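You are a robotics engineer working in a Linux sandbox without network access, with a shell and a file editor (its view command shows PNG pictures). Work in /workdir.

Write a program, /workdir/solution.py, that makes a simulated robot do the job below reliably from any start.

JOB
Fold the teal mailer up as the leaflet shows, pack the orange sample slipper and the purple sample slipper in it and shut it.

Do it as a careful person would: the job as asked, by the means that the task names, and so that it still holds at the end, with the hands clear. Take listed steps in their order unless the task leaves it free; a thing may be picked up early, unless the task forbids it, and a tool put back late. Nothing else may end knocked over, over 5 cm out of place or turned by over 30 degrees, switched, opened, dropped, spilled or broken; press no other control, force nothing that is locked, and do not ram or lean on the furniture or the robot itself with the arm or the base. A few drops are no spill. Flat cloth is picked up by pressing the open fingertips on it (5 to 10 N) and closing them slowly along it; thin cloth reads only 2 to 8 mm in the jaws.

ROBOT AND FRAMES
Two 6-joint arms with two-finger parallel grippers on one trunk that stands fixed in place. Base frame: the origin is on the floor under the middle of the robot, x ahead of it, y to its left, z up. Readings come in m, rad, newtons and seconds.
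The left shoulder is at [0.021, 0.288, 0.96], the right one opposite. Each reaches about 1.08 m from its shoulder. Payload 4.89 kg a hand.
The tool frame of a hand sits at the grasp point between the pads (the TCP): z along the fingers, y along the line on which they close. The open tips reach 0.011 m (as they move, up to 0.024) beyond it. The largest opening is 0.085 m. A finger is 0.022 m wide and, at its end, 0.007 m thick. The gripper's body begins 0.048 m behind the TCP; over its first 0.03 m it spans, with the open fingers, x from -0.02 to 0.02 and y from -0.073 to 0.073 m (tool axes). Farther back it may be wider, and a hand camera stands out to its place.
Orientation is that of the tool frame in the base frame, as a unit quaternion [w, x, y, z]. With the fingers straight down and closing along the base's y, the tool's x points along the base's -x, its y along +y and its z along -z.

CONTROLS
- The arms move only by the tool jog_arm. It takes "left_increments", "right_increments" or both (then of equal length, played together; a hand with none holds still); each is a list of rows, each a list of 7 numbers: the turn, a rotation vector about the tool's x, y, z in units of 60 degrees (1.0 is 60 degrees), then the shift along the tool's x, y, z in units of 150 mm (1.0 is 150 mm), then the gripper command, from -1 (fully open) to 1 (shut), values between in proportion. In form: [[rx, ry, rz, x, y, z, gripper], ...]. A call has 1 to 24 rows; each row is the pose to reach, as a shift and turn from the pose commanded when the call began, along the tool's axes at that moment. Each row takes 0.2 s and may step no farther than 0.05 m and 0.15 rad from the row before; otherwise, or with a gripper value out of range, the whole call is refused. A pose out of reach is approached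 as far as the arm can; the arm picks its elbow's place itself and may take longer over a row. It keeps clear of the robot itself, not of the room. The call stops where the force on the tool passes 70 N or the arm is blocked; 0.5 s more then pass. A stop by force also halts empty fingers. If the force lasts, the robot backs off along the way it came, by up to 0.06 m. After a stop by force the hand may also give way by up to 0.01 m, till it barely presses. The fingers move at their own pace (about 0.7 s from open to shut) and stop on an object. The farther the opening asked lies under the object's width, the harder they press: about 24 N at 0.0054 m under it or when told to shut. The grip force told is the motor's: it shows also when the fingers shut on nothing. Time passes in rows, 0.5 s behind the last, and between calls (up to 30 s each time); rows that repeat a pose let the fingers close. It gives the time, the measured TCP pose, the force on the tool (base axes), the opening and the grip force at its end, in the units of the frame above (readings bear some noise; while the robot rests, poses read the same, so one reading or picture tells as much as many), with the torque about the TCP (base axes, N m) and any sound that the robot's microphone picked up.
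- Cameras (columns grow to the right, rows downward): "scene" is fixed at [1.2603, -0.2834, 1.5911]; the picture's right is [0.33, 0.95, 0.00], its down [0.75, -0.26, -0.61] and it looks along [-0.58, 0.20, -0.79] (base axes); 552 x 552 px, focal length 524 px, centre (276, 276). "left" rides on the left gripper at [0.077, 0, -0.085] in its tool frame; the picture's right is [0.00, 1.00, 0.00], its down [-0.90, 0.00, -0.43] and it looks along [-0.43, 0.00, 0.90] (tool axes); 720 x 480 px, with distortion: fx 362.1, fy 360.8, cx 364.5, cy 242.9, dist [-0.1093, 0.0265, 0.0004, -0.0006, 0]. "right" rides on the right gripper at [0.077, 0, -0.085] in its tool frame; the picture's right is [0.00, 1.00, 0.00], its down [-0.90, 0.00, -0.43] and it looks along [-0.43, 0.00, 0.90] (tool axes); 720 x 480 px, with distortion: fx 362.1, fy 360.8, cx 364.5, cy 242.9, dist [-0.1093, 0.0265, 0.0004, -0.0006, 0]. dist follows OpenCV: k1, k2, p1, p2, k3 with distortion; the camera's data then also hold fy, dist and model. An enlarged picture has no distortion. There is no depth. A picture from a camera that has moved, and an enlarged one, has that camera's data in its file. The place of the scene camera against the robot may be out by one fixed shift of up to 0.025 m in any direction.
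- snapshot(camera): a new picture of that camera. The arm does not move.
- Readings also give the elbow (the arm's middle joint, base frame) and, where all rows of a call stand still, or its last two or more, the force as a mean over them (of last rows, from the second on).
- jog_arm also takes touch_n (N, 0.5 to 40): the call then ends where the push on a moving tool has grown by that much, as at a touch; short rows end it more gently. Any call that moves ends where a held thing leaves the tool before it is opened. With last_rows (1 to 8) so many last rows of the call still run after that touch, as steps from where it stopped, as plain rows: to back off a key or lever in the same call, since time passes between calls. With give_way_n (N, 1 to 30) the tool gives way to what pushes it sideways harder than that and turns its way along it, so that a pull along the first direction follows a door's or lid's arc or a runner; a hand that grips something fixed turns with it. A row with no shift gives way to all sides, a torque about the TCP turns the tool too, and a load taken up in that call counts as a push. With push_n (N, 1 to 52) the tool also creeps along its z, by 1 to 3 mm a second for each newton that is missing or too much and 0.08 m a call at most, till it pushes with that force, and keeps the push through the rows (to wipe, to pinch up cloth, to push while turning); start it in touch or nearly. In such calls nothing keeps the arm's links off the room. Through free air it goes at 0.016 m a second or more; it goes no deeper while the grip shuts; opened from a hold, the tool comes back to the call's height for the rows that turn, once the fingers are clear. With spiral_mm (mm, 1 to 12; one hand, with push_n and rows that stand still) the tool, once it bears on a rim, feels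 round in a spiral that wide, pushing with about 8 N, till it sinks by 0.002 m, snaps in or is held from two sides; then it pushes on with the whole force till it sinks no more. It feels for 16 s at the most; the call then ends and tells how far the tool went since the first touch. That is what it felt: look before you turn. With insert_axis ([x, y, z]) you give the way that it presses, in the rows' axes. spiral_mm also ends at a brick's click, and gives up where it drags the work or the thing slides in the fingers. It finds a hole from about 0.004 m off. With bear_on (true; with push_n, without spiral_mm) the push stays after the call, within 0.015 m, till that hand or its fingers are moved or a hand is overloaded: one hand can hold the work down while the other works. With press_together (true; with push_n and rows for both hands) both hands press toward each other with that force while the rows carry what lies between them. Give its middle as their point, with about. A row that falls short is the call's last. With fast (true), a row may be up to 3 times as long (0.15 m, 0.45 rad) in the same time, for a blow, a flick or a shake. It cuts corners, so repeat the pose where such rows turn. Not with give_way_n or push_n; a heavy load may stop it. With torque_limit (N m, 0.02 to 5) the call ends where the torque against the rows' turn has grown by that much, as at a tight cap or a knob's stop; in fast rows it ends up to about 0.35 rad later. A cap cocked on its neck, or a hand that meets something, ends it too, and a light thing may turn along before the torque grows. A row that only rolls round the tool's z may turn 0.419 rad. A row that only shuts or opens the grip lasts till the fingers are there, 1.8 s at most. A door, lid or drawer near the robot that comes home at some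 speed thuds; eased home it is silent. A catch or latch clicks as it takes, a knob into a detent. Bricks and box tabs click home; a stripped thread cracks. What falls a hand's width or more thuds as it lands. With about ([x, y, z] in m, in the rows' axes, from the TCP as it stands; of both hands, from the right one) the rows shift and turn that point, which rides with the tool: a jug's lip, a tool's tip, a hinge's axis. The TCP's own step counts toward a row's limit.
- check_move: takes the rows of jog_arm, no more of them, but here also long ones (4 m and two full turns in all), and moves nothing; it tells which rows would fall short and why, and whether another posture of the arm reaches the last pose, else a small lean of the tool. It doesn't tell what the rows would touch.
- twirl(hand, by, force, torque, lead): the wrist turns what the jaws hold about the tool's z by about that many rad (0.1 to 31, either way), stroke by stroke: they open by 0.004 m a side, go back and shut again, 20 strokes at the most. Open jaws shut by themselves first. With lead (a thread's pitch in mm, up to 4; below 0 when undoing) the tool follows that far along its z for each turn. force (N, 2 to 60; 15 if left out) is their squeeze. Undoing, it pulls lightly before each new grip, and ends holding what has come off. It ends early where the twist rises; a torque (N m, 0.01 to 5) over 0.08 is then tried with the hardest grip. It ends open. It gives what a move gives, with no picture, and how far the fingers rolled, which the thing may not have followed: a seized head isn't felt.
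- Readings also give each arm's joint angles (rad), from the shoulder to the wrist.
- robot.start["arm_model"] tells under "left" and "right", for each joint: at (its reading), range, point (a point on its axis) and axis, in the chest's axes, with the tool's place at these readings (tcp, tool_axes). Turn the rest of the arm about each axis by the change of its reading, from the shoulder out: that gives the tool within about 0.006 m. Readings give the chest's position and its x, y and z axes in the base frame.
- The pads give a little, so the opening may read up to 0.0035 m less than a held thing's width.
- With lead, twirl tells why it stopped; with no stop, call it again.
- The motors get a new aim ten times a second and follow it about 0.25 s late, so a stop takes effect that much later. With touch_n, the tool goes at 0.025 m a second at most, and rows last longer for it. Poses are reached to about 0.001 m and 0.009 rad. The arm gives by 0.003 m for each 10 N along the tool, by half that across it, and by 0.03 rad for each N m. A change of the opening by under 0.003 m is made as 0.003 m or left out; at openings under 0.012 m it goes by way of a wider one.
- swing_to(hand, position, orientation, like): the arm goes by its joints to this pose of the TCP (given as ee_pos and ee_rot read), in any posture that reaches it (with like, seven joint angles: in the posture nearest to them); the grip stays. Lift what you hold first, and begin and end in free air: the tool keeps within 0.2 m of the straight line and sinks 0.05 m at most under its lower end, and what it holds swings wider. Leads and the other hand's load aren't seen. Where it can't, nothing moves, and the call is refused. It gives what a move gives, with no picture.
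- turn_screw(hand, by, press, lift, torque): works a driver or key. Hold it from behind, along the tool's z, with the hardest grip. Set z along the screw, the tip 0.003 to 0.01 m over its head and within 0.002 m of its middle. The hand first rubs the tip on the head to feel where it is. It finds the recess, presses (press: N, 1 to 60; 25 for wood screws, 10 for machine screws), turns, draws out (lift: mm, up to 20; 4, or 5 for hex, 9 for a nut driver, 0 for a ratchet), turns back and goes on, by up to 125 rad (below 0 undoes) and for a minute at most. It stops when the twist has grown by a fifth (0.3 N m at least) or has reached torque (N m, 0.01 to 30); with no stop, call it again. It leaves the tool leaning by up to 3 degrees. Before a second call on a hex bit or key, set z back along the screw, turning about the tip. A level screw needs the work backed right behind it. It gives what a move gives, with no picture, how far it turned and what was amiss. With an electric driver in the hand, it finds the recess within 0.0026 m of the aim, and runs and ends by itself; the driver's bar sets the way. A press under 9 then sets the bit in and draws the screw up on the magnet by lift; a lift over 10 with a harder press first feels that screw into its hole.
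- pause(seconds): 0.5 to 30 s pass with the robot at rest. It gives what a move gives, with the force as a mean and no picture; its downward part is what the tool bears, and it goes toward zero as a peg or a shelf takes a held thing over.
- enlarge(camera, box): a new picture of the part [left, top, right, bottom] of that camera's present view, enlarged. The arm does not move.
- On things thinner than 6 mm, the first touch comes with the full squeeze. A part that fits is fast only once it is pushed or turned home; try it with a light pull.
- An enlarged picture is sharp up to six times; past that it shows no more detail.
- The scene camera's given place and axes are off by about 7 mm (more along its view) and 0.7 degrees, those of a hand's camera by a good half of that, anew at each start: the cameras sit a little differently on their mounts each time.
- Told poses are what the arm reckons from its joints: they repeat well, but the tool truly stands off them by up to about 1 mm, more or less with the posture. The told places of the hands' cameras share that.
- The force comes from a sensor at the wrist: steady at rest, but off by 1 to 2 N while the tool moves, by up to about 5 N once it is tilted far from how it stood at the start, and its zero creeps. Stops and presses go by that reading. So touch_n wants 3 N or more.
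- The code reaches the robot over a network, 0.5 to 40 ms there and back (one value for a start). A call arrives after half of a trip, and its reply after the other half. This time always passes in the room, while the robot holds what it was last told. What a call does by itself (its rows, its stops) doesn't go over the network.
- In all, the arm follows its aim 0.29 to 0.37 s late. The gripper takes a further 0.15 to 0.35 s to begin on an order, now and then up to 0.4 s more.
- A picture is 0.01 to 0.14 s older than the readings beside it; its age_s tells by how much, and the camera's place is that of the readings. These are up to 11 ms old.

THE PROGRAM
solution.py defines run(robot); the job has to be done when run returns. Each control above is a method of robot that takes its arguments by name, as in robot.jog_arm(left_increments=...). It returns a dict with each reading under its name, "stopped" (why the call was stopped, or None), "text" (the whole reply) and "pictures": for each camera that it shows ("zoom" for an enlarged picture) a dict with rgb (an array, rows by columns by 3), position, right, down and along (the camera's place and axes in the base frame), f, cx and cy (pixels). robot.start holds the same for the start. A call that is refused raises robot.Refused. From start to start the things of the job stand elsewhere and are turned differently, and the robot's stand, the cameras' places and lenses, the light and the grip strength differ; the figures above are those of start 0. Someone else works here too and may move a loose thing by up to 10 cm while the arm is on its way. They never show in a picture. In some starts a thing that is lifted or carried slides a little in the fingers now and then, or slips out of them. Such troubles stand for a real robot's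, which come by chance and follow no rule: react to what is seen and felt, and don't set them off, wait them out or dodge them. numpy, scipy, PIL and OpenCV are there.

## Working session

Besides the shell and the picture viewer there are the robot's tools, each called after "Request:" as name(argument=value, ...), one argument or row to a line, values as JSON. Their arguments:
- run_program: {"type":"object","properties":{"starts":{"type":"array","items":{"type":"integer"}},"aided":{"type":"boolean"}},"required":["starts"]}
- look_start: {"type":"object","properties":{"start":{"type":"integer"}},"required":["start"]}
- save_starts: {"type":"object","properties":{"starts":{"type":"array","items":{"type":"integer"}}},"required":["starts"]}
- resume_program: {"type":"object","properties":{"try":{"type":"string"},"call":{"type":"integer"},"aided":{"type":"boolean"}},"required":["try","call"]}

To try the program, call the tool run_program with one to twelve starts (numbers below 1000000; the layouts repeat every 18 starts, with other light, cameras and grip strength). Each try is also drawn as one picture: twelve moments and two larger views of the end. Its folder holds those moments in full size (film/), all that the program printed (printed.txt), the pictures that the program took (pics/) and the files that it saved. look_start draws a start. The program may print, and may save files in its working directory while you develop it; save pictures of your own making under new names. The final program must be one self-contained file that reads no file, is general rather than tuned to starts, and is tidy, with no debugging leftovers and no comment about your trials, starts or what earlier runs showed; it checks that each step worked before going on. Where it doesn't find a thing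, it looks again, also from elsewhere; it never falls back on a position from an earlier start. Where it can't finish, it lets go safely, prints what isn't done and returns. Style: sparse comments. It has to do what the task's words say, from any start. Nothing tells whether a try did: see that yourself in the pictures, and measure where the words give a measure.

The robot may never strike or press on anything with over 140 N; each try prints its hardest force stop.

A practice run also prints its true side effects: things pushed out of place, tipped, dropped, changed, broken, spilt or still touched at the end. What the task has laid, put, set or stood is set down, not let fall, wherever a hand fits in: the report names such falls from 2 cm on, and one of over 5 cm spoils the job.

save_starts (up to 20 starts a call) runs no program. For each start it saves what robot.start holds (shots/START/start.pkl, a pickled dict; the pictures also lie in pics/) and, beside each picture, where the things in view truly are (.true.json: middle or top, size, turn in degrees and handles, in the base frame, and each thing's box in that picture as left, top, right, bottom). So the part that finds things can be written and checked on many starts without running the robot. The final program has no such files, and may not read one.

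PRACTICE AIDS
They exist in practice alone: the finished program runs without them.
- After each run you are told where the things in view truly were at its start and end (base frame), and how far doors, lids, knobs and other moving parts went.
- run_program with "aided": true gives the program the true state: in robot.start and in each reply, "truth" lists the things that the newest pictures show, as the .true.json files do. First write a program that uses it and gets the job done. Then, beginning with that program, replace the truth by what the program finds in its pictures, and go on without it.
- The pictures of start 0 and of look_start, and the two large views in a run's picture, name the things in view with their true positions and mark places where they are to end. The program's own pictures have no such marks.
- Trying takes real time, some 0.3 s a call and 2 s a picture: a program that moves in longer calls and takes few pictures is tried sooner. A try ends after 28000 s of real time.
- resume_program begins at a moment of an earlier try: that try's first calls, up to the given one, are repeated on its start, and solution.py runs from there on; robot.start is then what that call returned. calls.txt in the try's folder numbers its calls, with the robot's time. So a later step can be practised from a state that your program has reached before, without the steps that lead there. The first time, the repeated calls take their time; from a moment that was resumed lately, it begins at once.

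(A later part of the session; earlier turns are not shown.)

View /workdir/pics/a.png

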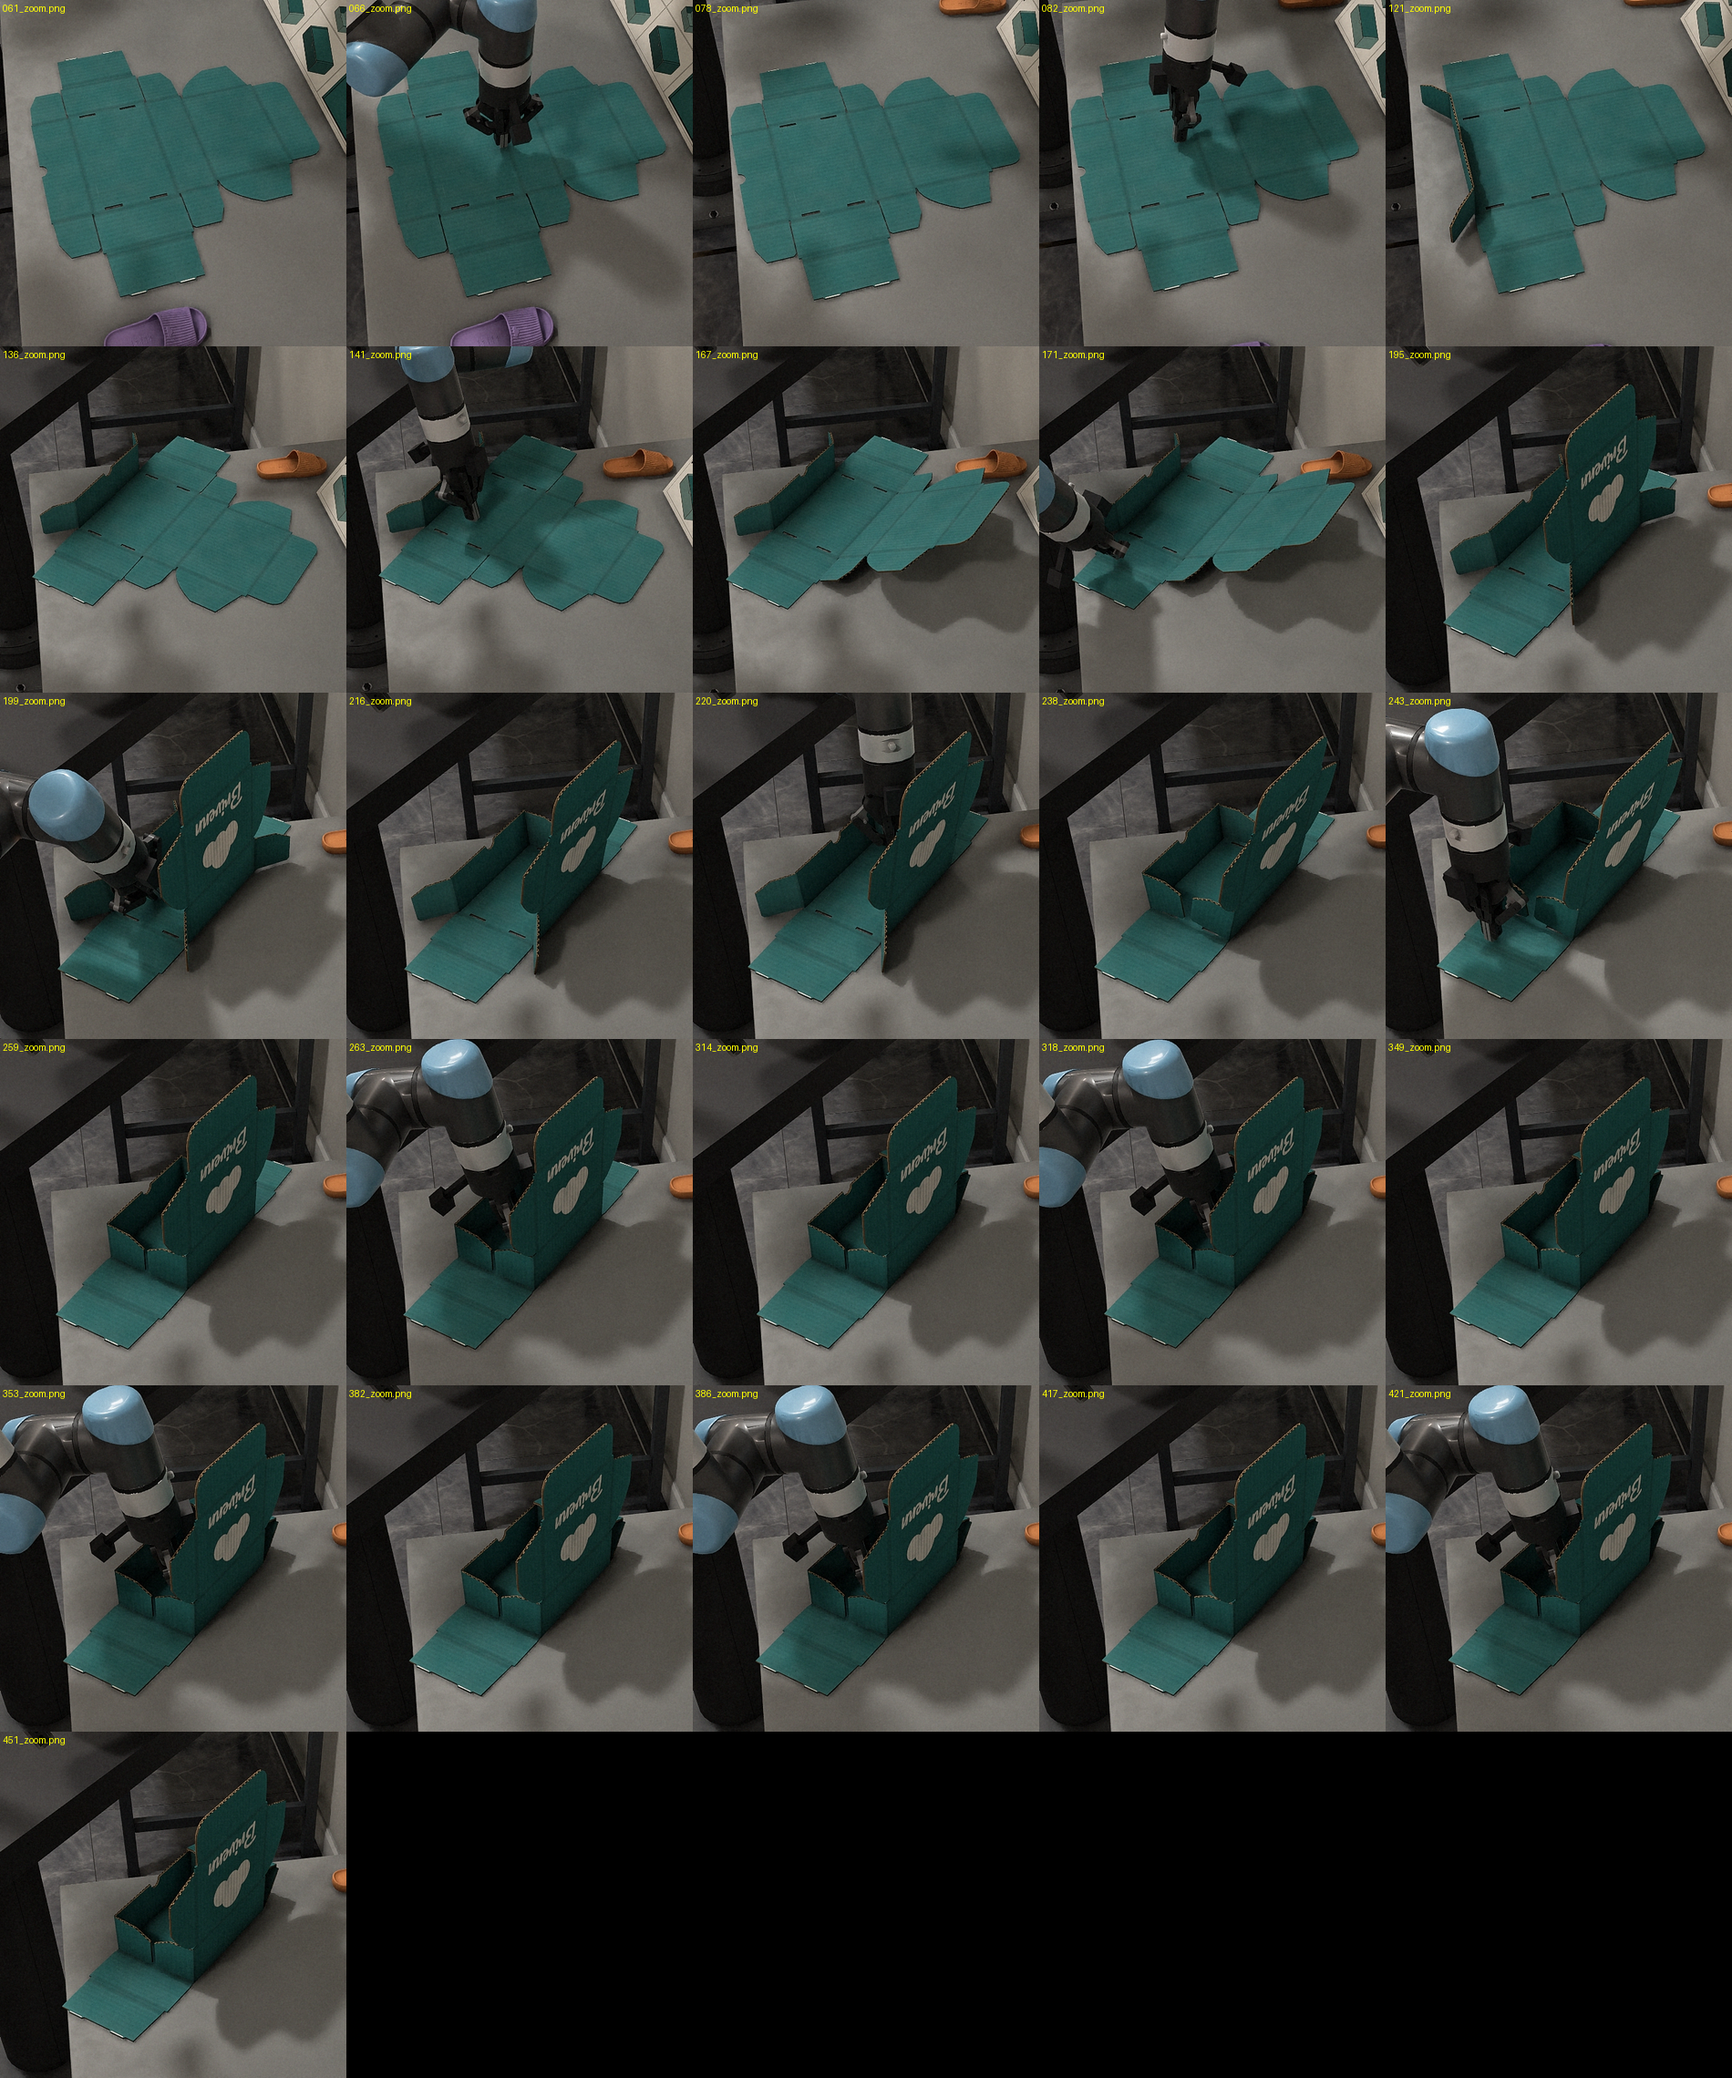

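View /workdir/pics/b.png

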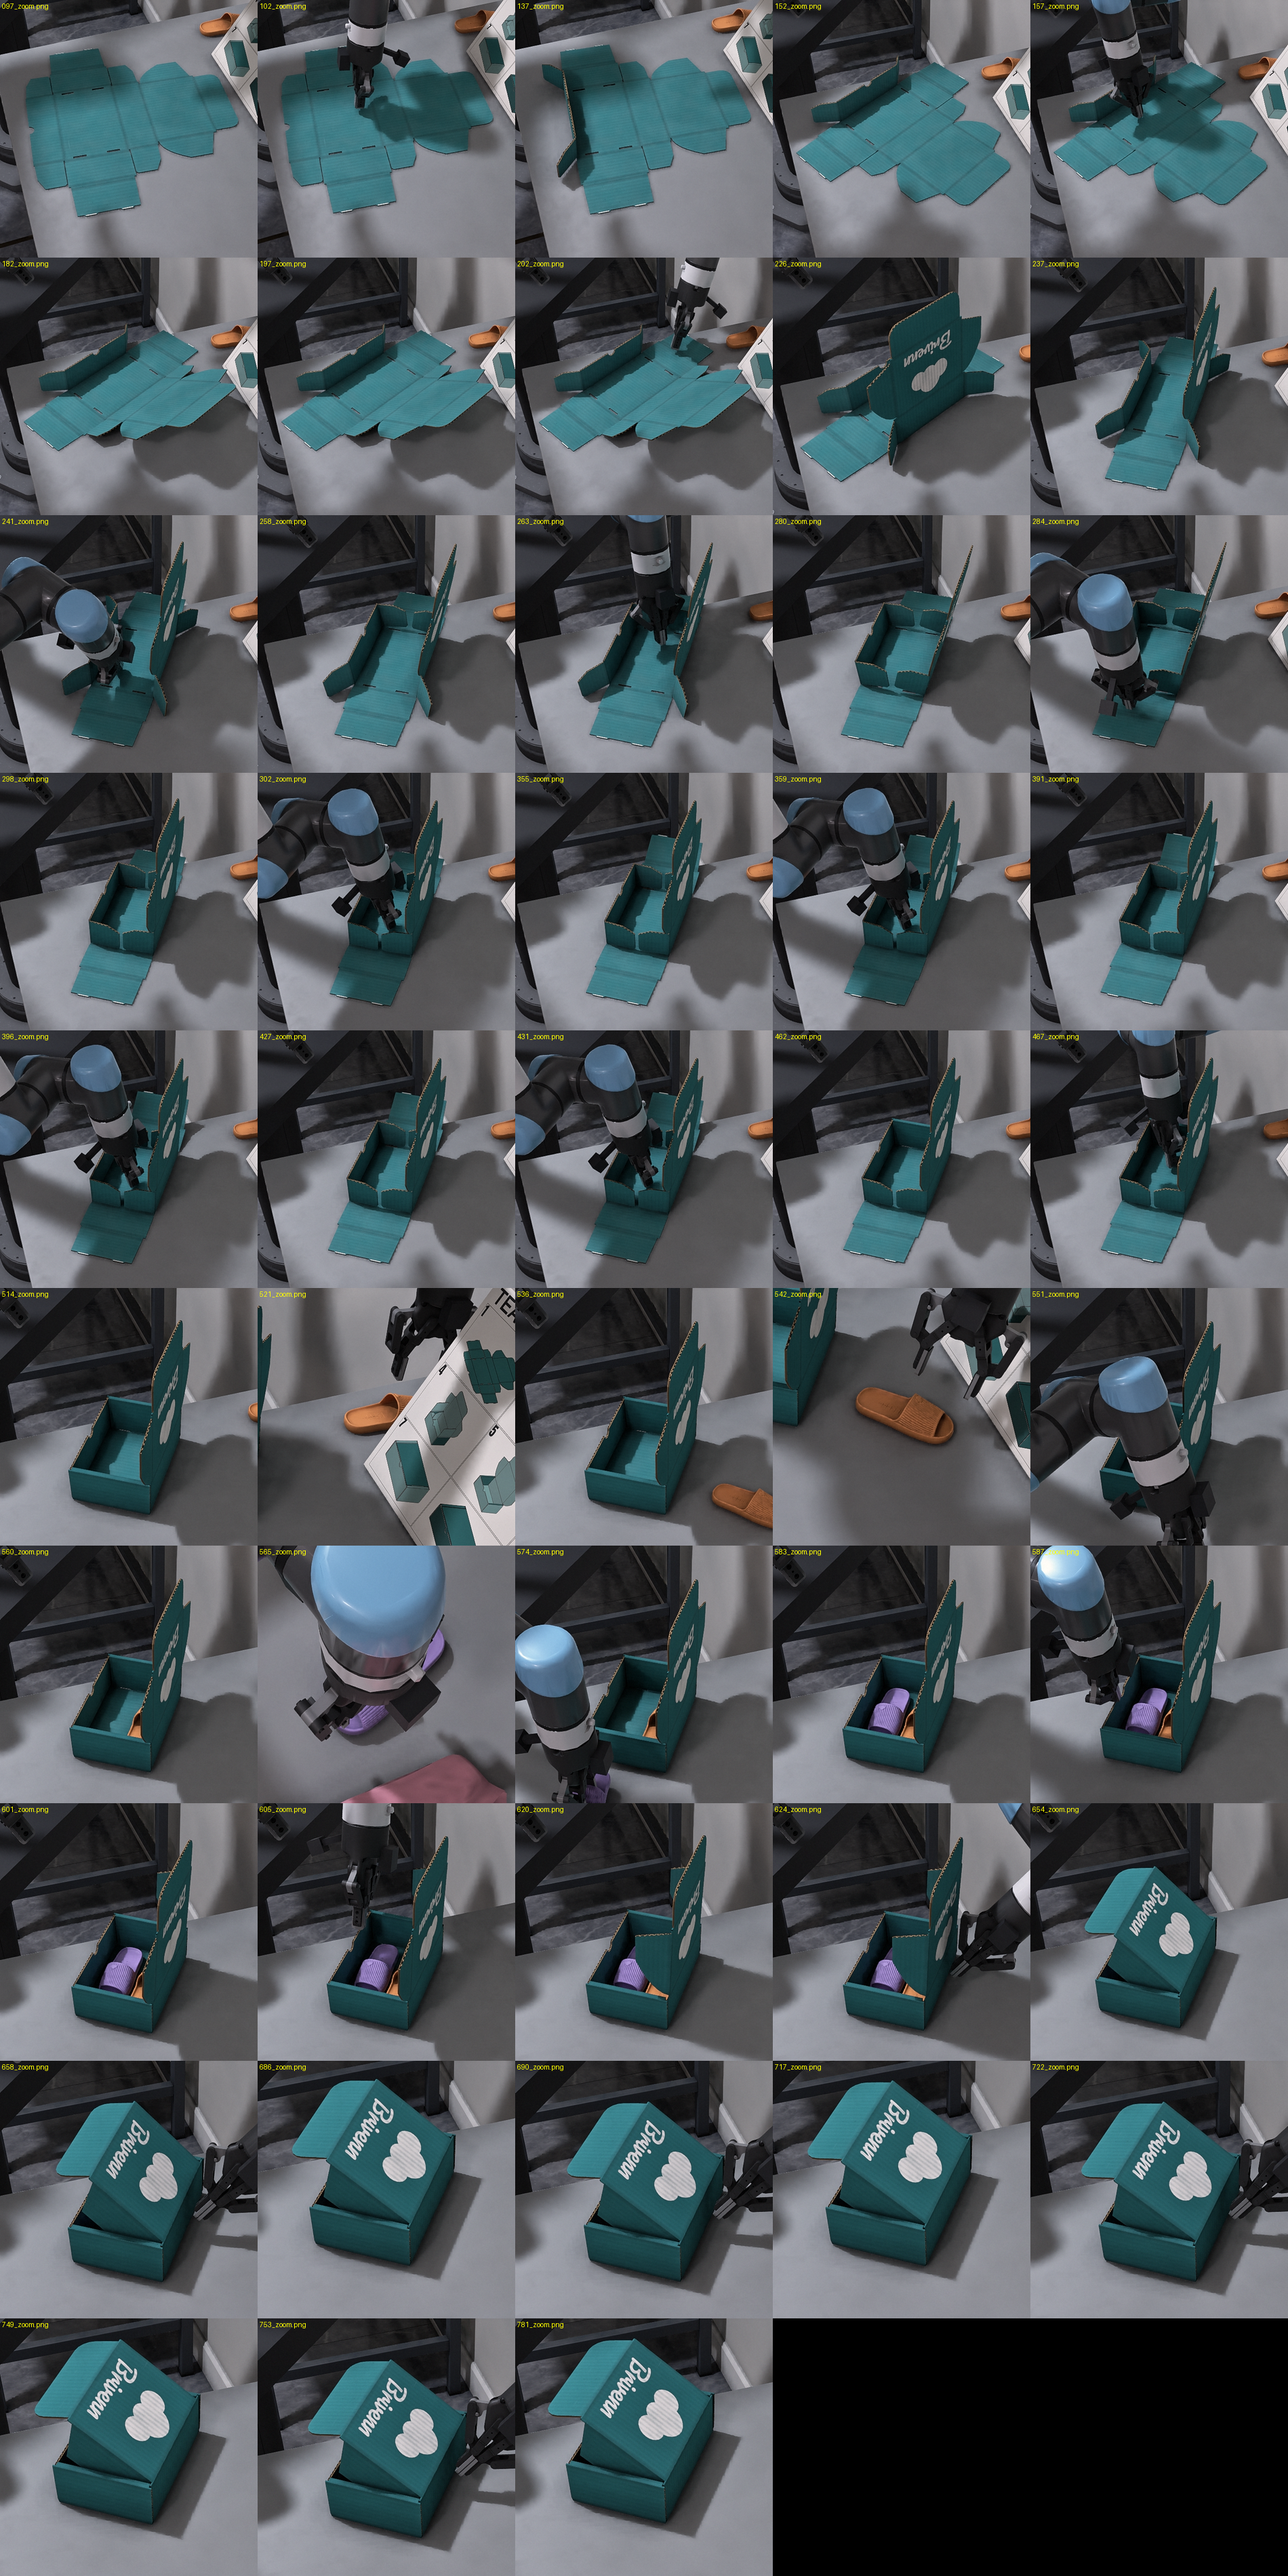

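```bash
cd /workdir && sed -n 240,300p runs/075_start152/calls.txt | cut -c1-200; cat dev/devtools.py | head -120; cat dev/build.py; cat dev/sides.py; cat dev/resume.py
```

```text
240 429.1 s jog_arm
241 430.1 s jog_arm
242 431.2 s jog_arm
243 432.6 s jog_arm
244 434.1 s jog_arm
245 435.5 s jog_arm
246 437.8 s jog_arm
247 439.6 s jog_arm
248 440.7 s jog_arm
249 444.7 s jog_arm
250 445.6 s jog_arm
251 451.0 s jog_arm
252 452.7 s jog_arm
253 455.1 s jog_arm
254 456.1 s jog_arm
255 457.4 s jog_arm
256 458.6 s jog_arm
257 460.9 s jog_arm
258 463.2 s jog_arm
259 464.6 s jog_arm
260 466.3 s jog_arm
261 467.7 s jog_arm
262 469.2 s jog_arm
263 471.2 s jog_arm
264 472.5 s jog_arm
265 474.1 s jog_arm
266 475.2 s jog_arm
267 476.6 s jog_arm
268 478.3 s jog_arm
269 479.3 s jog_arm
270 480.5 s jog_arm
271 484.0 s jog_arm
272 487.0 s jog_arm
273 487.1 s snapshot
274 487.1 s snapshot
275 487.1 s enlarge
276 490.6 s jog_arm
277 490.6 s snapshot
278 490.7 s snapshot
279 490.7 s enlarge
280 492.1 s jog_arm
281 493.1 s jog_arm
282 493.9 s jog_arm
283 497.4 s jog_arm
284 498.2 s jog_arm
285 500.9 s jog_arm
286 503.3 s jog_arm
287 504.4 s jog_arm
288 505.6 s jog_arm
289 506.9 s jog_arm
290 508.5 s jog_arm
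291 510.8 s jog_arm
292 512.2 s jog_arm
293 513.9 s jog_arm
294 515.3 s jog_arm
295 516.8 s jog_arm
296 518.4 s jog_arm
297 519.7 s jog_arm
298 521.3 s jog_arm
299 522.4 s jog_arm
300 523.8 s jog_arm
import sys,inspect; import os; sys.path.insert(0,os.environ.get('SRC','/workdir/src'))
from a_geometry import *
np.set_printoptions(precision=1,suppress=True,linewidth=200)
LOG=None
def log(*a):
    global LOG
    LOG=LOG or open('log.txt','a'); print(*a,file=LOG); LOG.flush()
NAMES={'front wall':('front','F'),'back wall':('back','B'),'lid':('lid','Lid'),'tuck flap':('tuck','Tk')}
for s in ('left','right'):
    for k,v,c in (('front ear','front ear','fe'),('back ear','back ear','be'),('outer wall','wall','O'),('wall top','strip','T'),('inner wall','inner','I'),('lid wing','wing','W')): NAMES[f'{s} {k}']=(f'{s} {v}',s[0]+c)
def true_box(T):
    A=[];C=[]
    for n,p in (('',(0,0)),(' front wall',(0,-67.6)),(' back wall',(0,67.6)),(' left outer wall',(-100.5,0)),(' right outer wall',(100.5,0))):
        t=T.get('teal mailer'+n)
        if t: A.append(p); C.append(np.array(t['pivot' if n else 'centre'][:2])*1000)
    if not A: return None
    A=np.array(A,float);C=np.array(C); a=A-A.mean(0); c=C-C.mean(0)
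    y=T['teal mailer']['yaw'] if 'teal mailer' in T else None
    if len(A)>1:
        y2=np.degrees(np.arctan2((a[:,0]*c[:,1]-a[:,1]*c[:,0]).sum(),(a*c).sum())); y=y2 if y is None else y+np.clip(wrap(y2-y),-0.4,0.4)*(len(A)>2)
    if y is None: return None
    return placed(*(C.mean(0)-turn(UP,y)[:2,:2]@A.mean(0)),739.5,y)
def true_leaflet(t):
    return placed(*(np.array(t['centre'][:2])*1000-96.5*heading(t['yaw']+90)[:2]),739.5,t['yaw'])
def true_slipper(t):
    return placed(*(np.array(t['centre'][:2])*1000),t['centre'][2]*1000-21.5,t['yaw']+90)
class Logged:
    n=0; fresh={}; seen=None
    def note(s,r):
        if s.seen is None: s.seen={}
        s.fresh={t['name']:t for t in r.get('truth',[])}; s.seen.update(s.fresh)
    def angles(s):
        o=' '.join(f"{c}={s.fresh['teal mailer '+k]['now']:.0f}" for k,(v,c) in NAMES.items() if 'teal mailer '+k in s.fresh and abs(s.fresh['teal mailer '+k]['now'])>1.5)
        m=s.fresh.get('teal mailer')
        if m:
            c=apply(np.linalg.inv(s.world.box),np.array(m['centre'])*1000); dy=wrap(m['yaw']-yaw_of(s.world.box))
            if length(c[:2])>1.2 or abs(dy)>0.9 or m['tilt']: o+=f" | BOX {c} {dy:.1f} tilt {m['tilt']}"
        return o
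    def call(s,name,**k):
        r=super().call(name,**k); s.n+=1; s.note(r)
        who=[f.function for f in inspect.stack(0)[1:8] if f.function not in ('play','go','shift','call','run','<module>','attempt','_run_code','_run_module_as_main')][:2]
        o=f"#{s.n} {'<'.join(who)} "
        if name=='jog_arm':
            Bi=np.linalg.inv(s.world.box)
            for h in HANDS:
                f=Bi[:3,:3]@s.force(h)
                if h+'_increments' in k: o+=f"{h[0].upper()}{apply(Bi,s.measured(h)[:3])} f{f} w{s.width(h):.0f} "+(f"g{s.reading[h+'_grasp_force']:.0f} " if s.holding(h) and s.width(h)>25 else '')
                elif length(f)>4: o+=f"({h[0]} f{f.round()}) "
            extra=[l for l in r['text'].split('\n') if not any(l.startswith(p) for p in ("stopped in","stops so far","t:",'left_','right_','chest','left joints allow','right joints allow'))]
            log(o+s.angles(),('STOP '+r['stopped'][:90]) if r['stopped'] else '',*extra)
        else: log(o+name,k.get('camera',''),s.angles())
        return r
    def truth(s,snap=True):
        if snap: s.call('snapshot',camera='scene')
        W=s.world; B=true_box(s.fresh)
        if B is not None: W.box=B
        for k,(v,c) in NAMES.items():
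            if 'teal mailer '+k in s.seen: W.folds[v]=s.seen['teal mailer '+k]['now']
        if 'mailer leaflet' in s.seen: W.leaflet=true_leaflet(s.seen['mailer leaflet'])
        for c in ('orange','purple'):
            if c+' sample slipper' in s.seen: W.slippers[c]=true_slipper(s.seen[c+' sample slipper'])
        log('truth',W.box[:2,3],round(yaw_of(W.box),1))
    def zoom(s,p,half,c='scene'):
        pic=s.robot.start['pictures'].get(c) or s.call('snapshot',camera=c)['pictures'][c]
        d=apply(s.world.box,p)/1000-pic['position']; z=d@pic['along']
        u=pic['cx']+pic['f']*(d@pic['right'])/z; v=pic['cy']+pic['f']*(d@pic['down'])/z; e=half/1000*pic['f']/z
        H,W=pic['rgb'].shape[:2]; u=np.clip(u,e,W-e); v=np.clip(v,e,H-e)
        s.call('enlarge',camera=c,box=[int(u-e),int(v-e),int(u+e),int(v+e)])
# build.py [dev]: solution.py = the parts in src/ joined, or the logging stub
import glob,re,sys
if sys.argv[1:]: s="import sys; sys.path.insert(0,'/workdir/dev')\nfrom %s import run\n"%('aided' if sys.argv[1]=='dev' else sys.argv[1])
else: s='\n\n\n'.join(re.sub(r'^from [a-j]_\w+ import \*\n','',open(f).read()).strip('\n') for f in sorted(glob.glob('/workdir/src/?_*.py')))+'\n'
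open('/workdir/solution.py','w').write(s)
# sides.py RUN START: compact log of the side folds
import sys,re,glob
o=''
for l in open(sorted(glob.glob(f'/workdir/runs/{int(sys.argv[1]):03d}_start{sys.argv[2]}*'))[0]+'/log.txt'):
    l=re.sub(r'\[ +','[',re.sub(' +',' ',l))
    if l.startswith('LOOK'): look=l
    if re.match('STEP folding the \w+ side',l): print(o+'\n'*bool(o)+re.sub(r'\(.*sup','',look.strip())[:170]); o=l.split()[3]+l.split()[-1]
    if not re.match(r'#\d+ (roll_side|fold_side)',l): continue
    m=re.search(r'[LR]\[([^]]*)\] f\[([^]]*)\] w(\d+)',l); p=list(map(float,m.group(1).split())); f=list(map(float,m.group(2).split()))
    g=re.search(r'\([lr] f\[([^]]*)\]',l); g=list(map(float,g.group(1).split())) if g else [0,0,0]
    side='l' if p[0]<0 else 'r'; A=lambda k:(re.search(r' '+k+r'=(-?\d+)',l) or [0,'?'])[1]; b=re.search(r'BOX \[(\S+)',l)
    if (p[2]>72 or m.group(3) in('17','30') and abs(p[0])>93) and 'STOP' not in l: continue
    o+=f'|x{abs(p[0]):.0f}'+(f' z{p[2]:.0f}' if abs(p[2]-14.5)>2 else '')+f' w{m.group(3)} f{f[0]:.0f}'+(f',{f[2]:.0f}' if abs(f[2])>4 else '')+(f' h{g[0]:.0f},{g[2]:.0f}' if abs(g[2]-14)>5 else '')+f' T{A(side+"T")} I{A(side+"I")}'+(f' F{A("F")} B{A("B")}' if int(m.group(3))>40 else '')+(f' b{float(b.group(1)):.0f}' if b and abs(float(b.group(1)))>2.5 else '')+'*'*l.count('click')+' STOP'*('STOP' in l)
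print(o)
# resume.py RUN START: lists the looks (call numbers); resumed(robot,cls,run,start,k) rebuilds the job there
from aided import *
import glob
def folder(run,start): return sorted(glob.glob(f'/workdir/data/{int(run):03d}_start{start}'))[-1]
class Proxy:
    def __init__(s,robot,start): s._r=robot; s.start=start
    def __getattr__(s,k): return getattr(s._r,k)
def resumed(robot,cls,run,start,k):
    d=folder(run,start); b=cls(Proxy(robot,pickle.load(open(d+'/start.pkl','rb')))); D=pickle.load(open(f'{d}/{k}.pkl','rb'))
    b.world.__dict__.update(D['after']); b.aim=D['aim']; b.__dict__.update(D['job']); b.n=D['n']; b.reading=D['shots'][-1]['reading']
    for n,c in b.cameras.items(): c.seat=D['seats'][n]
    b.scene=b.view('scene'); return b
if __name__=='__main__':
    d=folder(*sys.argv[1:3]); o=[]
    for k in range(len(glob.glob(d+'/*.pkl'))-1):
        D=pickle.load(open(f'{d}/{k}.pkl','rb')); F=D['after']['folds']
        if D['kind']=='look': o.append(f"{k}@{D['n']}"+'s'*int(F['left inner']>80)+'s'*int(F['right inner']>80)+'w'*int(F['left wing']>80)+'w'*int(F['right wing']>80))
    print(*o)
```

```bash
cd /workdir && cat src/f_sight.py; for r in runs/07[145]_start*; do echo -n "$r $(wc -l < $r/calls.txt) $(ls $r/pics | grep -c zoom.png); "; done
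```

```text
from e_fit import *


LOOKOUTS = ((400, 230), (560, 300), (330, 170))
PAD_GIVE = 0.5


class Sight(Motion):
    """Keeps the world up to date from pictures."""

    def __init__(self, robot):
        super().__init__(robot)
        self.cameras = {name: Camera(picture, *((3, 0.3) if name in HANDS else (12, 0.6)))
                        for name, picture in robot.start["pictures"].items()}
        self.scene = self.calibration = self.last_seen = None

    def eye_at(self, place, camera, lean):
        """The open hand with its camera at this place, leaning to the camera's side."""
        p = pose([0, 0, 0], camera, lean, camera, 85)
        return moved(p, place - tool_axes(p) @ [77, 0, -85 - finger_length(85)])

    def vantage(self, h):
        """Where a hand rests while it is not needed: out of the way and with the mailer in view."""
        target = apply(self.world.box, [0, 20, 60])
        away = bearing(self.arms[h].base - target)
        poses = np.array([
            self.eye_at(target + far * (heading(a) * cos(rise) + UP * sin(rise)), a, 78 - rise)
            for fars, rises in (((470, 420), (50, 58, 66)), ((470, 420), (74, 82)), ((560, 680), (42, 34)))
            for far in fars for rise in rises for a in away + SIGN[h] * np.array([15, 0, 30, -15, 45])])
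        return poses[np.argmax(np.minimum(self.ease(h, poses), 20))]

    def withdraw(self, h):
        goal = self.vantage(h)
        if length(goal[:3] - self.aim[h][:3]) > 20 or abs(wrap(goal[5] - self.aim[h][5])) > 10:
            self.give_room(h, goal)
            self.travel(h, goal)

    def give_room(self, h, path, gap=25):
        """Takes the other hand, which must be idle, further off if it is in this one's way or right over it."""
        raised = np.array(path, ndmin=2)
        raised[:, 2] = raised[:, 2].clip(self.world.table + 200)
        g, balls = OTHER[h], self.arms[h].solve(np.vstack([path, raised]))[2]
        if gap_between(self.arms[g].solve(self.aim[g])[2], balls) > gap:
            return
        poses = np.array([pose([x, -SIGN[g] * y, self.world.table + z], 180, width=85)
                          for z in (340, 460) for y in (330, 430, 540) for x in (400, 300)])
        room = np.minimum(self.ease(g, poses) * 3, [gap_between(b, balls) for b in self.arms[g].solve(poses)[2]])
        super().travel(g, poses[np.argmax(np.minimum(room, 50))])

    def travel(self, h, goal, skip=()):
        """Where there is no way, the other hand is taken off, unless it is at work."""
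        try:
            super().travel(h, goal, skip)
        except NoWay:
            if self.aim[OTHER[h]][2] < self.world.table + 280:
                raise
            self.give_room(h, np.linspace(self.aim[h], goal, 6), np.inf)
            super().travel(h, goal, skip)

    def highest_first(self):
        return sorted(HANDS, key=lambda h: -self.aim[h][2])

    def withdraw_both(self):
        first, second = self.highest_first()
        with contextlib.suppress(NoWay):
            self.withdraw(first)
        self.withdraw(second)
        self.withdraw(first)

    def view(self, camera, around=None):
        """A new picture; with points given, one enlarged round them."""
        if around is None:
            picture = self.call("snapshot", camera=camera)["pictures"][camera]
        else:
            pixels, size = self.scene.project(around), np.array(self.scene.layers["teal"].shape[::-1])
            half = np.clip(np.ptp(pixels, axis=0).max() / 2 + 25, 80, size.min() / 2)
            middle = np.clip((pixels.min(0) + pixels.max(0)) / 2, half, size - half)
            box = np.r_[middle - half, middle + half].astype(int).tolist()
            picture = self.call("enlarge", camera=camera, box=box)["pictures"]["zoom"]
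        balls = np.vstack([self.arms[h].solve(self.measured(h))[2][0] for h in HANDS])
        mount = frame(np.array(picture["position"]) * 1000, self.tool(camera)[:3, :3] if camera in HANDS else np.eye(3))
        return View(picture, self.cameras[camera], mount, balls)

    def masked(self, views):
        return [view.without([leaflet_face(self.world.leaflet)]) for view in views]

    def views(self, around=None):
        """A picture from each camera, as the hands stand now."""
        if around is None:
            around = apply(self.world.box, card_outline(self.world.folds))
        return self.masked([self.view(h) for h in HANDS] + [self.view("scene", around)])

    def overview(self, x, y):
        """Raises both hands well over the things on the table and takes a picture with each camera."""
        high = self.arms["left"].base[2] + 220
        goals = {h: pose([x, -SIGN[h] * y, high], 180, 8, 180, 85) for h in self.highest_first()}
        if self.world.corner is None:
            self.play({h: [np.r_[self.aim[h][:2], high, self.aim[h][3:]], goals[h]] for h in HANDS}, rest=1)
        else:
            for h, goal in goals.items():
                self.give_room(h, goal)
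                self.travel(h, goal)
        self.scene = self.view("scene")
        return [self.scene] + [self.view(h) for h in HANDS]

    def round_trip(self):
        """Pictures of the mailer from all sides, with each wrist turned a different way every time."""
        target, views = apply(self.world.box, [0, 70, 0]), []
        for h in HANDS:
            away = bearing(self.arms[h].base - target)
            for turned in (-80, 80):
                poses = np.array([self.eye_at(target + UP * 470 + heading(away) * back + heading(a) * 110, a, 0)
                                  for back in range(40, 401, 60) for a in away + turned * np.array([1, 0.7])])
                room = self.ease(h, poses)
                if room.max() > 15:
                    goal = poses[np.argmax(room > 15)]
                    self.give_room(h, goal)
                    self.travel(h, goal)
                    views.append(self.view(h))
            self.withdraw(h)
        return self.masked(views) + self.views()

    def survey(self, lookout):
        """Finds the things, and learns from the flat blank how the cameras sit."""
        world, wide = self.world, self.overview(*lookout)
        box, match = max((find_blank(wide, level) for level in range(620, 861, 20)), key=lambda found: found[1])
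        leaflet, likeness = find_leaflet(wide, box)
        if match < 0.6 or likeness < 0.25:
            raise Trouble("the mailer and the leaflet do not show")
        world.box, world.leaflet, world.corner = box, leaflet, find_table(wide, leaflet)
        fit = MailerFit(self.masked(wide) + self.round_trip(), box, world.folds)
        if not fit.refine((30, 20, 12, 8, 5, 3, 3), 1e-3, 30, self.cameras.values()).sound:
            raise Trouble("the pictures of the mailer do not agree")
        world.box, world.leaflet = fit.box, find_leaflet(wide, fit.box)[0]
        world.corner = find_table(wide, world.leaflet)
        self.find_slippers(fit.views)
        self.calibration, self.last_seen = fit, (fit.box, fit.folds)

    def feel_table(self):
        """Touches the flat blank lightly. The table's height, found that way, completes the calibration."""
        spots = [(h, carried(self.world.box, pose([0, y, CARD + 12], camera)))
                 for y in (58, 170) for h in HANDS for camera in range(0, 360, 90)]
        h, p = max(spots, key=lambda spot: min(self.ease(*spot)[0], 100))
        self.give_room(h, p)
        self.travel(h, p)
        self.confirm()
        if not self.shift(h, -UP * 24, step=3, touch_n=5):
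            raise Trouble("the table is not where it was seen")
        self.shift(h, -UP * 4, rest=1)
        fit, self.calibration = self.calibration, None
        rise = frame(UP * (self.measured(h)[2] - CARD + PAD_GIVE - self.world.table))
        fit.box, self.world.box = rise @ fit.box, rise @ self.world.box
        self.last_seen = self.world.box, fit.folds
        self.go(h, p)
        fit.refine((5, 3, 3), 1e-3, 1e-3, self.cameras.values())

    def find_slipper(self, name, views):
        """Where a slipper is: where it was if that place is hidden, and None if it is plainly gone from there."""
        world, overlap, found = self.world, 0, self.world.slippers.get(name)
        if found is not None:
            fit = SlipperFit(views, name, apply(found, UP * 18), world)
            overlap, found = fit.settle(found) if fit.shown(found) else (0.7, found)
        lying, aloft = slipper_spots(views, name, world.table)
        for spots, method, lead in (([p for p in lying if world.support(p) > -30], SlipperFit.upright, 0),
                                    ([p for p in aloft if world.over_base(p, 200)], SlipperFit.tumbled, 0.06)):
            if overlap < 0.82 and spots:
                match = max((method(SlipperFit(views, name, spot, world)) for spot in spots), key=lambda m: m[0])
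                if match[0] > max(overlap + lead, 0.65):
                    overlap, found = match
        return found if overlap > 0.52 else None

    def find_slippers(self, views):
        found = {name: self.find_slipper(name, views) for name in SLIPPERS}
        self.world.slippers = {name: T for name, T in found.items() if T is not None}
        return len(self.world.slippers) == len(SLIPPERS)

    def look(self):
        """Finds the mailer, its folds and the slippers anew, from more places if need be."""
        world, sound = self.world, True
        guesses = [(world.box, dict(world.folds)), self.last_seen]
        for _ in range(3):
            self.withdraw_both()
            views, thorough = self.views() if sound else self.round_trip(), not sound
            fit = track_mailer(views, guesses)
            sound, shifted, guesses[0] = fit.sound, apart(fit.box, world.box), (fit.box, guesses[0][1])
            if fit.support > 0.5:
                world.move_box(fit.box)
                world.folds.update(fit.folds)
                self.last_seen = fit.box, fit.folds
                if (sound or thorough) and shifted < 70:
                    break
        else:
            raise Trouble("the mailer cannot be made out")
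        if world.folds["lid"] > 45 and len(world.slippers) == len(SLIPPERS) or self.find_slippers(views):
            return
        if not any(self.find_slippers(self.masked(self.overview(*lookout))) for lookout in LOOKOUTS):
            raise Trouble("a slipper cannot be found")
        self.withdraw_both()

    def confirm(self):
        """Makes sure, from where the hands stand, that the mailer has not been moved since the last look."""
        fit = MailerFit(self.views(), self.world.box, self.world.folds).refine()
        if fit.seen.sum() > 60 and (fit.support < 0.45 or apart(fit.box, self.world.box) > 8):
            raise Trouble("the mailer has been moved")
runs/071_start130 426 34; runs/071_start131 451 38; runs/071_start132 488 42; runs/071_start133 464 38; runs/071_start134 487 42; runs/071_start135 517 43; runs/071_start136 460 37; runs/071_start137 419 34; runs/071_start138 467 38; runs/071_start139 454 36; runs/071_start140 443 36; runs/071_start141 514 43; runs/074_start142 427 34; runs/074_start143 463 38; runs/074_start144 440 36; runs/074_start145 51 4; runs/074_start146 445 36; runs/074_start147 457 38; runs/074_start148 430 34; runs/074_start149 459 38; runs/074_start150 503 41; runs/074_start151 476 41; runs/075_start145 507 43; runs/075_start152 406 30; runs/075_start153 504 44; runs/075_start154 445 36; runs/075_start155 457 37; runs/075_start156 470 38; runs/075_start157 449 36; runs/075_start158 425 34; runs/075_start159 496 41; runs/075_start163 507 43; runs/075_start170 461 38; runs/075_start181 727 56; 
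```

```bash
cd /workdir && python3 dev/build.py dev && cat solution.py && cat dev/aided.py
```

```text
import sys; sys.path.insert(0,'/workdir/dev')
from aided import run
import sys,os,pickle,copy,traceback,time; sys.path.insert(0,'/workdir/dev')
from devtools import *
from j_job import *
import e_fit,f_sight
cv2.setNumThreads(1)
SH={v:c for k,(v,c) in NAMES.items()}
def state(W): return copy.deepcopy(W.__dict__)
class Recorded(Logged):
    """keeps pictures, readings and truth as a dataset; the truth is only logged"""
    def __init__(s,robot):
        super().__init__(robot); s.shots=[]; s.k=0; s.lastpos={}; s.note(robot.start)
        s.dir='/workdir/data/'+os.path.basename(os.getcwd()); os.makedirs(s.dir,exist_ok=True); pickle.dump(dict(robot.start),open(s.dir+'/start.pkl','wb'))
    def note(s,r):
        super().note(r)
        for n,t in s.fresh.items():
            if 'teal mailer ' not in n:
                c=np.r_[np.array(t.get('centre',t.get('top')))*1000,t.get('yaw') or 0]
                if n in s.lastpos and length((c-s.lastpos[n])[:3])>8: log('   MOVED',n,s.lastpos[n],'->',c,'tilt',t.get('tilt'))
                s.lastpos[n]=c
    def call(s,name,**k):
        r=super().call(name,**k)
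        if name in('snapshot','enlarge'):
            p=dict(next(iter(r['pictures'].values()))); p['rgb']=cv2.imencode('.jpg',p['rgb'],[cv2.IMWRITE_JPEG_QUALITY,95,cv2.IMWRITE_JPEG_SAMPLING_FACTOR,cv2.IMWRITE_JPEG_SAMPLING_FACTOR_444])[1].tobytes()
            s.shots.append({'n':s.n,'name':name,'camera':k['camera'],'picture':p,'reading':{a:b for a,b in s.reading.items() if a not in('pictures','text','truth','arm_model')},'truth':s.fresh})
        return r
    def true_now(s):
        T={}
        for shot in s.shots[-3:]: T.update(shot['truth'])
        return T
    def report(s,kind):
        T,W=s.true_now(),s.world; B=true_box(T); o=f'{kind}{s.k} ({W.box[0,3]:.0f},{W.box[1,3]:.0f},{W.box[2,3]:.1f},{yaw_of(W.box):.0f})'
        if B is not None: d=np.linalg.inv(B)@W.box; o+=f' err {d[:2,3]} {yaw_of(d):.1f}'
        if FITS: o+=f' sup {FITS[-1][0]:.2f}/{FITS[-1][1]}'+(f' x{len(FITS)}' if len(FITS)>1 else '')
        for k,(v,c) in NAMES.items():
            t=T.get('teal mailer '+k,s.seen.get('teal mailer '+k,{})).get('now',W.folds[v])
            if max(abs(W.folds[v]),abs(t))>2.5: o+=f' {c}:{W.folds[v]:.0f}'+(f'/{t:.0f}' if abs(t-W.folds[v])>2.5 else '')
        for c in SLIPPERS:
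            t=T.get(c+' sample slipper')
            if c not in W.slippers: o+=f' NO {c}'
            elif t: d=np.linalg.inv(true_slipper(t))@W.slippers[c]; o+=f' {c[0]}{d[:3,3].round()}{yaw_of(d):.0f}' if apart(d,np.eye(4))>9 else ''
        log(o)
    def mark(s,kind,before):
        pickle.dump({'kind':kind,'shots':s.shots,'before':before,'after':state(s.world),'seats':{k:c.seat for k,c in s.cameras.items()},'n':s.n,'aim':dict(s.aim),
            'job':{k:getattr(s,k) for k in ('todo','place','first_place','last_seen')}},open(f'{s.dir}/{s.k}.pkl','wb')); s.shots=[]; s.k+=1; FITS.clear()
FITS=[]
_refine=MailerFit.refine
def refine(self,*a,**k):
    _refine(self,*a,**k); FITS.append((self.support,self.seen.sum(),self.box)); return self
MailerFit.refine=refine
_track=f_sight.track_mailer
def track(*a):
    f=_track(*a); FITS.append((f.support,f.seen.sum(),f.box)); FITS.pop(0); return f
f_sight.track_mailer=track
class Watched(Recorded,Job):
    def survey(s,*a):
        try: super().survey(*a)
        finally:
            s.report('SURVEY')
            if 'mailer leaflet' in s.seen and s.world.leaflet is not None: log('leaflet err',round(apart(true_leaflet(s.seen['mailer leaflet']),s.world.leaflet)),'corner',s.world.corner[:2,3],round(yaw_of(s.world.corner)))
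            s.mark('survey',None)
    def look(s):
        before=state(s.world)
        try: super().look()
        finally: s.report('LOOK'); s.mark('look',before)
    def confirm(s):
        before=state(s.world)
        try: super().confirm()
        finally:
            B=true_box(s.true_now()); log(f'confirm{s.k} sup {FITS[-1][0]:.2f}/{FITS[-1][1]} apart {apart(FITS[-1][2],before["box"]):.1f}',*([] if B is None else [f'true {apart(B,before["box"]):.1f}'])); s.mark('confirm',before)
    def take(s,name,h,grip):
        before=state(s.world); log('take',name,h,grip)
        try: super().take(name,h,grip)
        finally: s.report('take'); s.mark('take',before)
    def set_down(s,h,level):
        for n in SLIPPERS:
            t=s.fresh.get(n+' sample slipper')
            if t and n not in s.world.slippers: log('bring true grip',carried(np.linalg.inv(true_slipper(t)),s.aim[h])[[0,1,2,5]],t['tilt'])
        super().set_down(h,level)
    def attempt(s,what,action):
        def logged():
            if what!='looking': log('STEP',what,'at call',s.n)
            try: action()
            except Exception as e: log('TROUBLE',what,repr(e),*[f.name for f in traceback.extract_tb(e.__traceback__)[2:]]); raise
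        return super().attempt(what,logged)
def run(robot,cls=Watched):
    b=cls(robot)
    try: u=b.work(); log('UNDONE' if u else 'DONE',u[:1],f'cpu {time.process_time():.0f}'); print(u[:1] or 'done')
    except Exception as e: log('FAILED',traceback.format_exc()); print('failed',repr(e))
```

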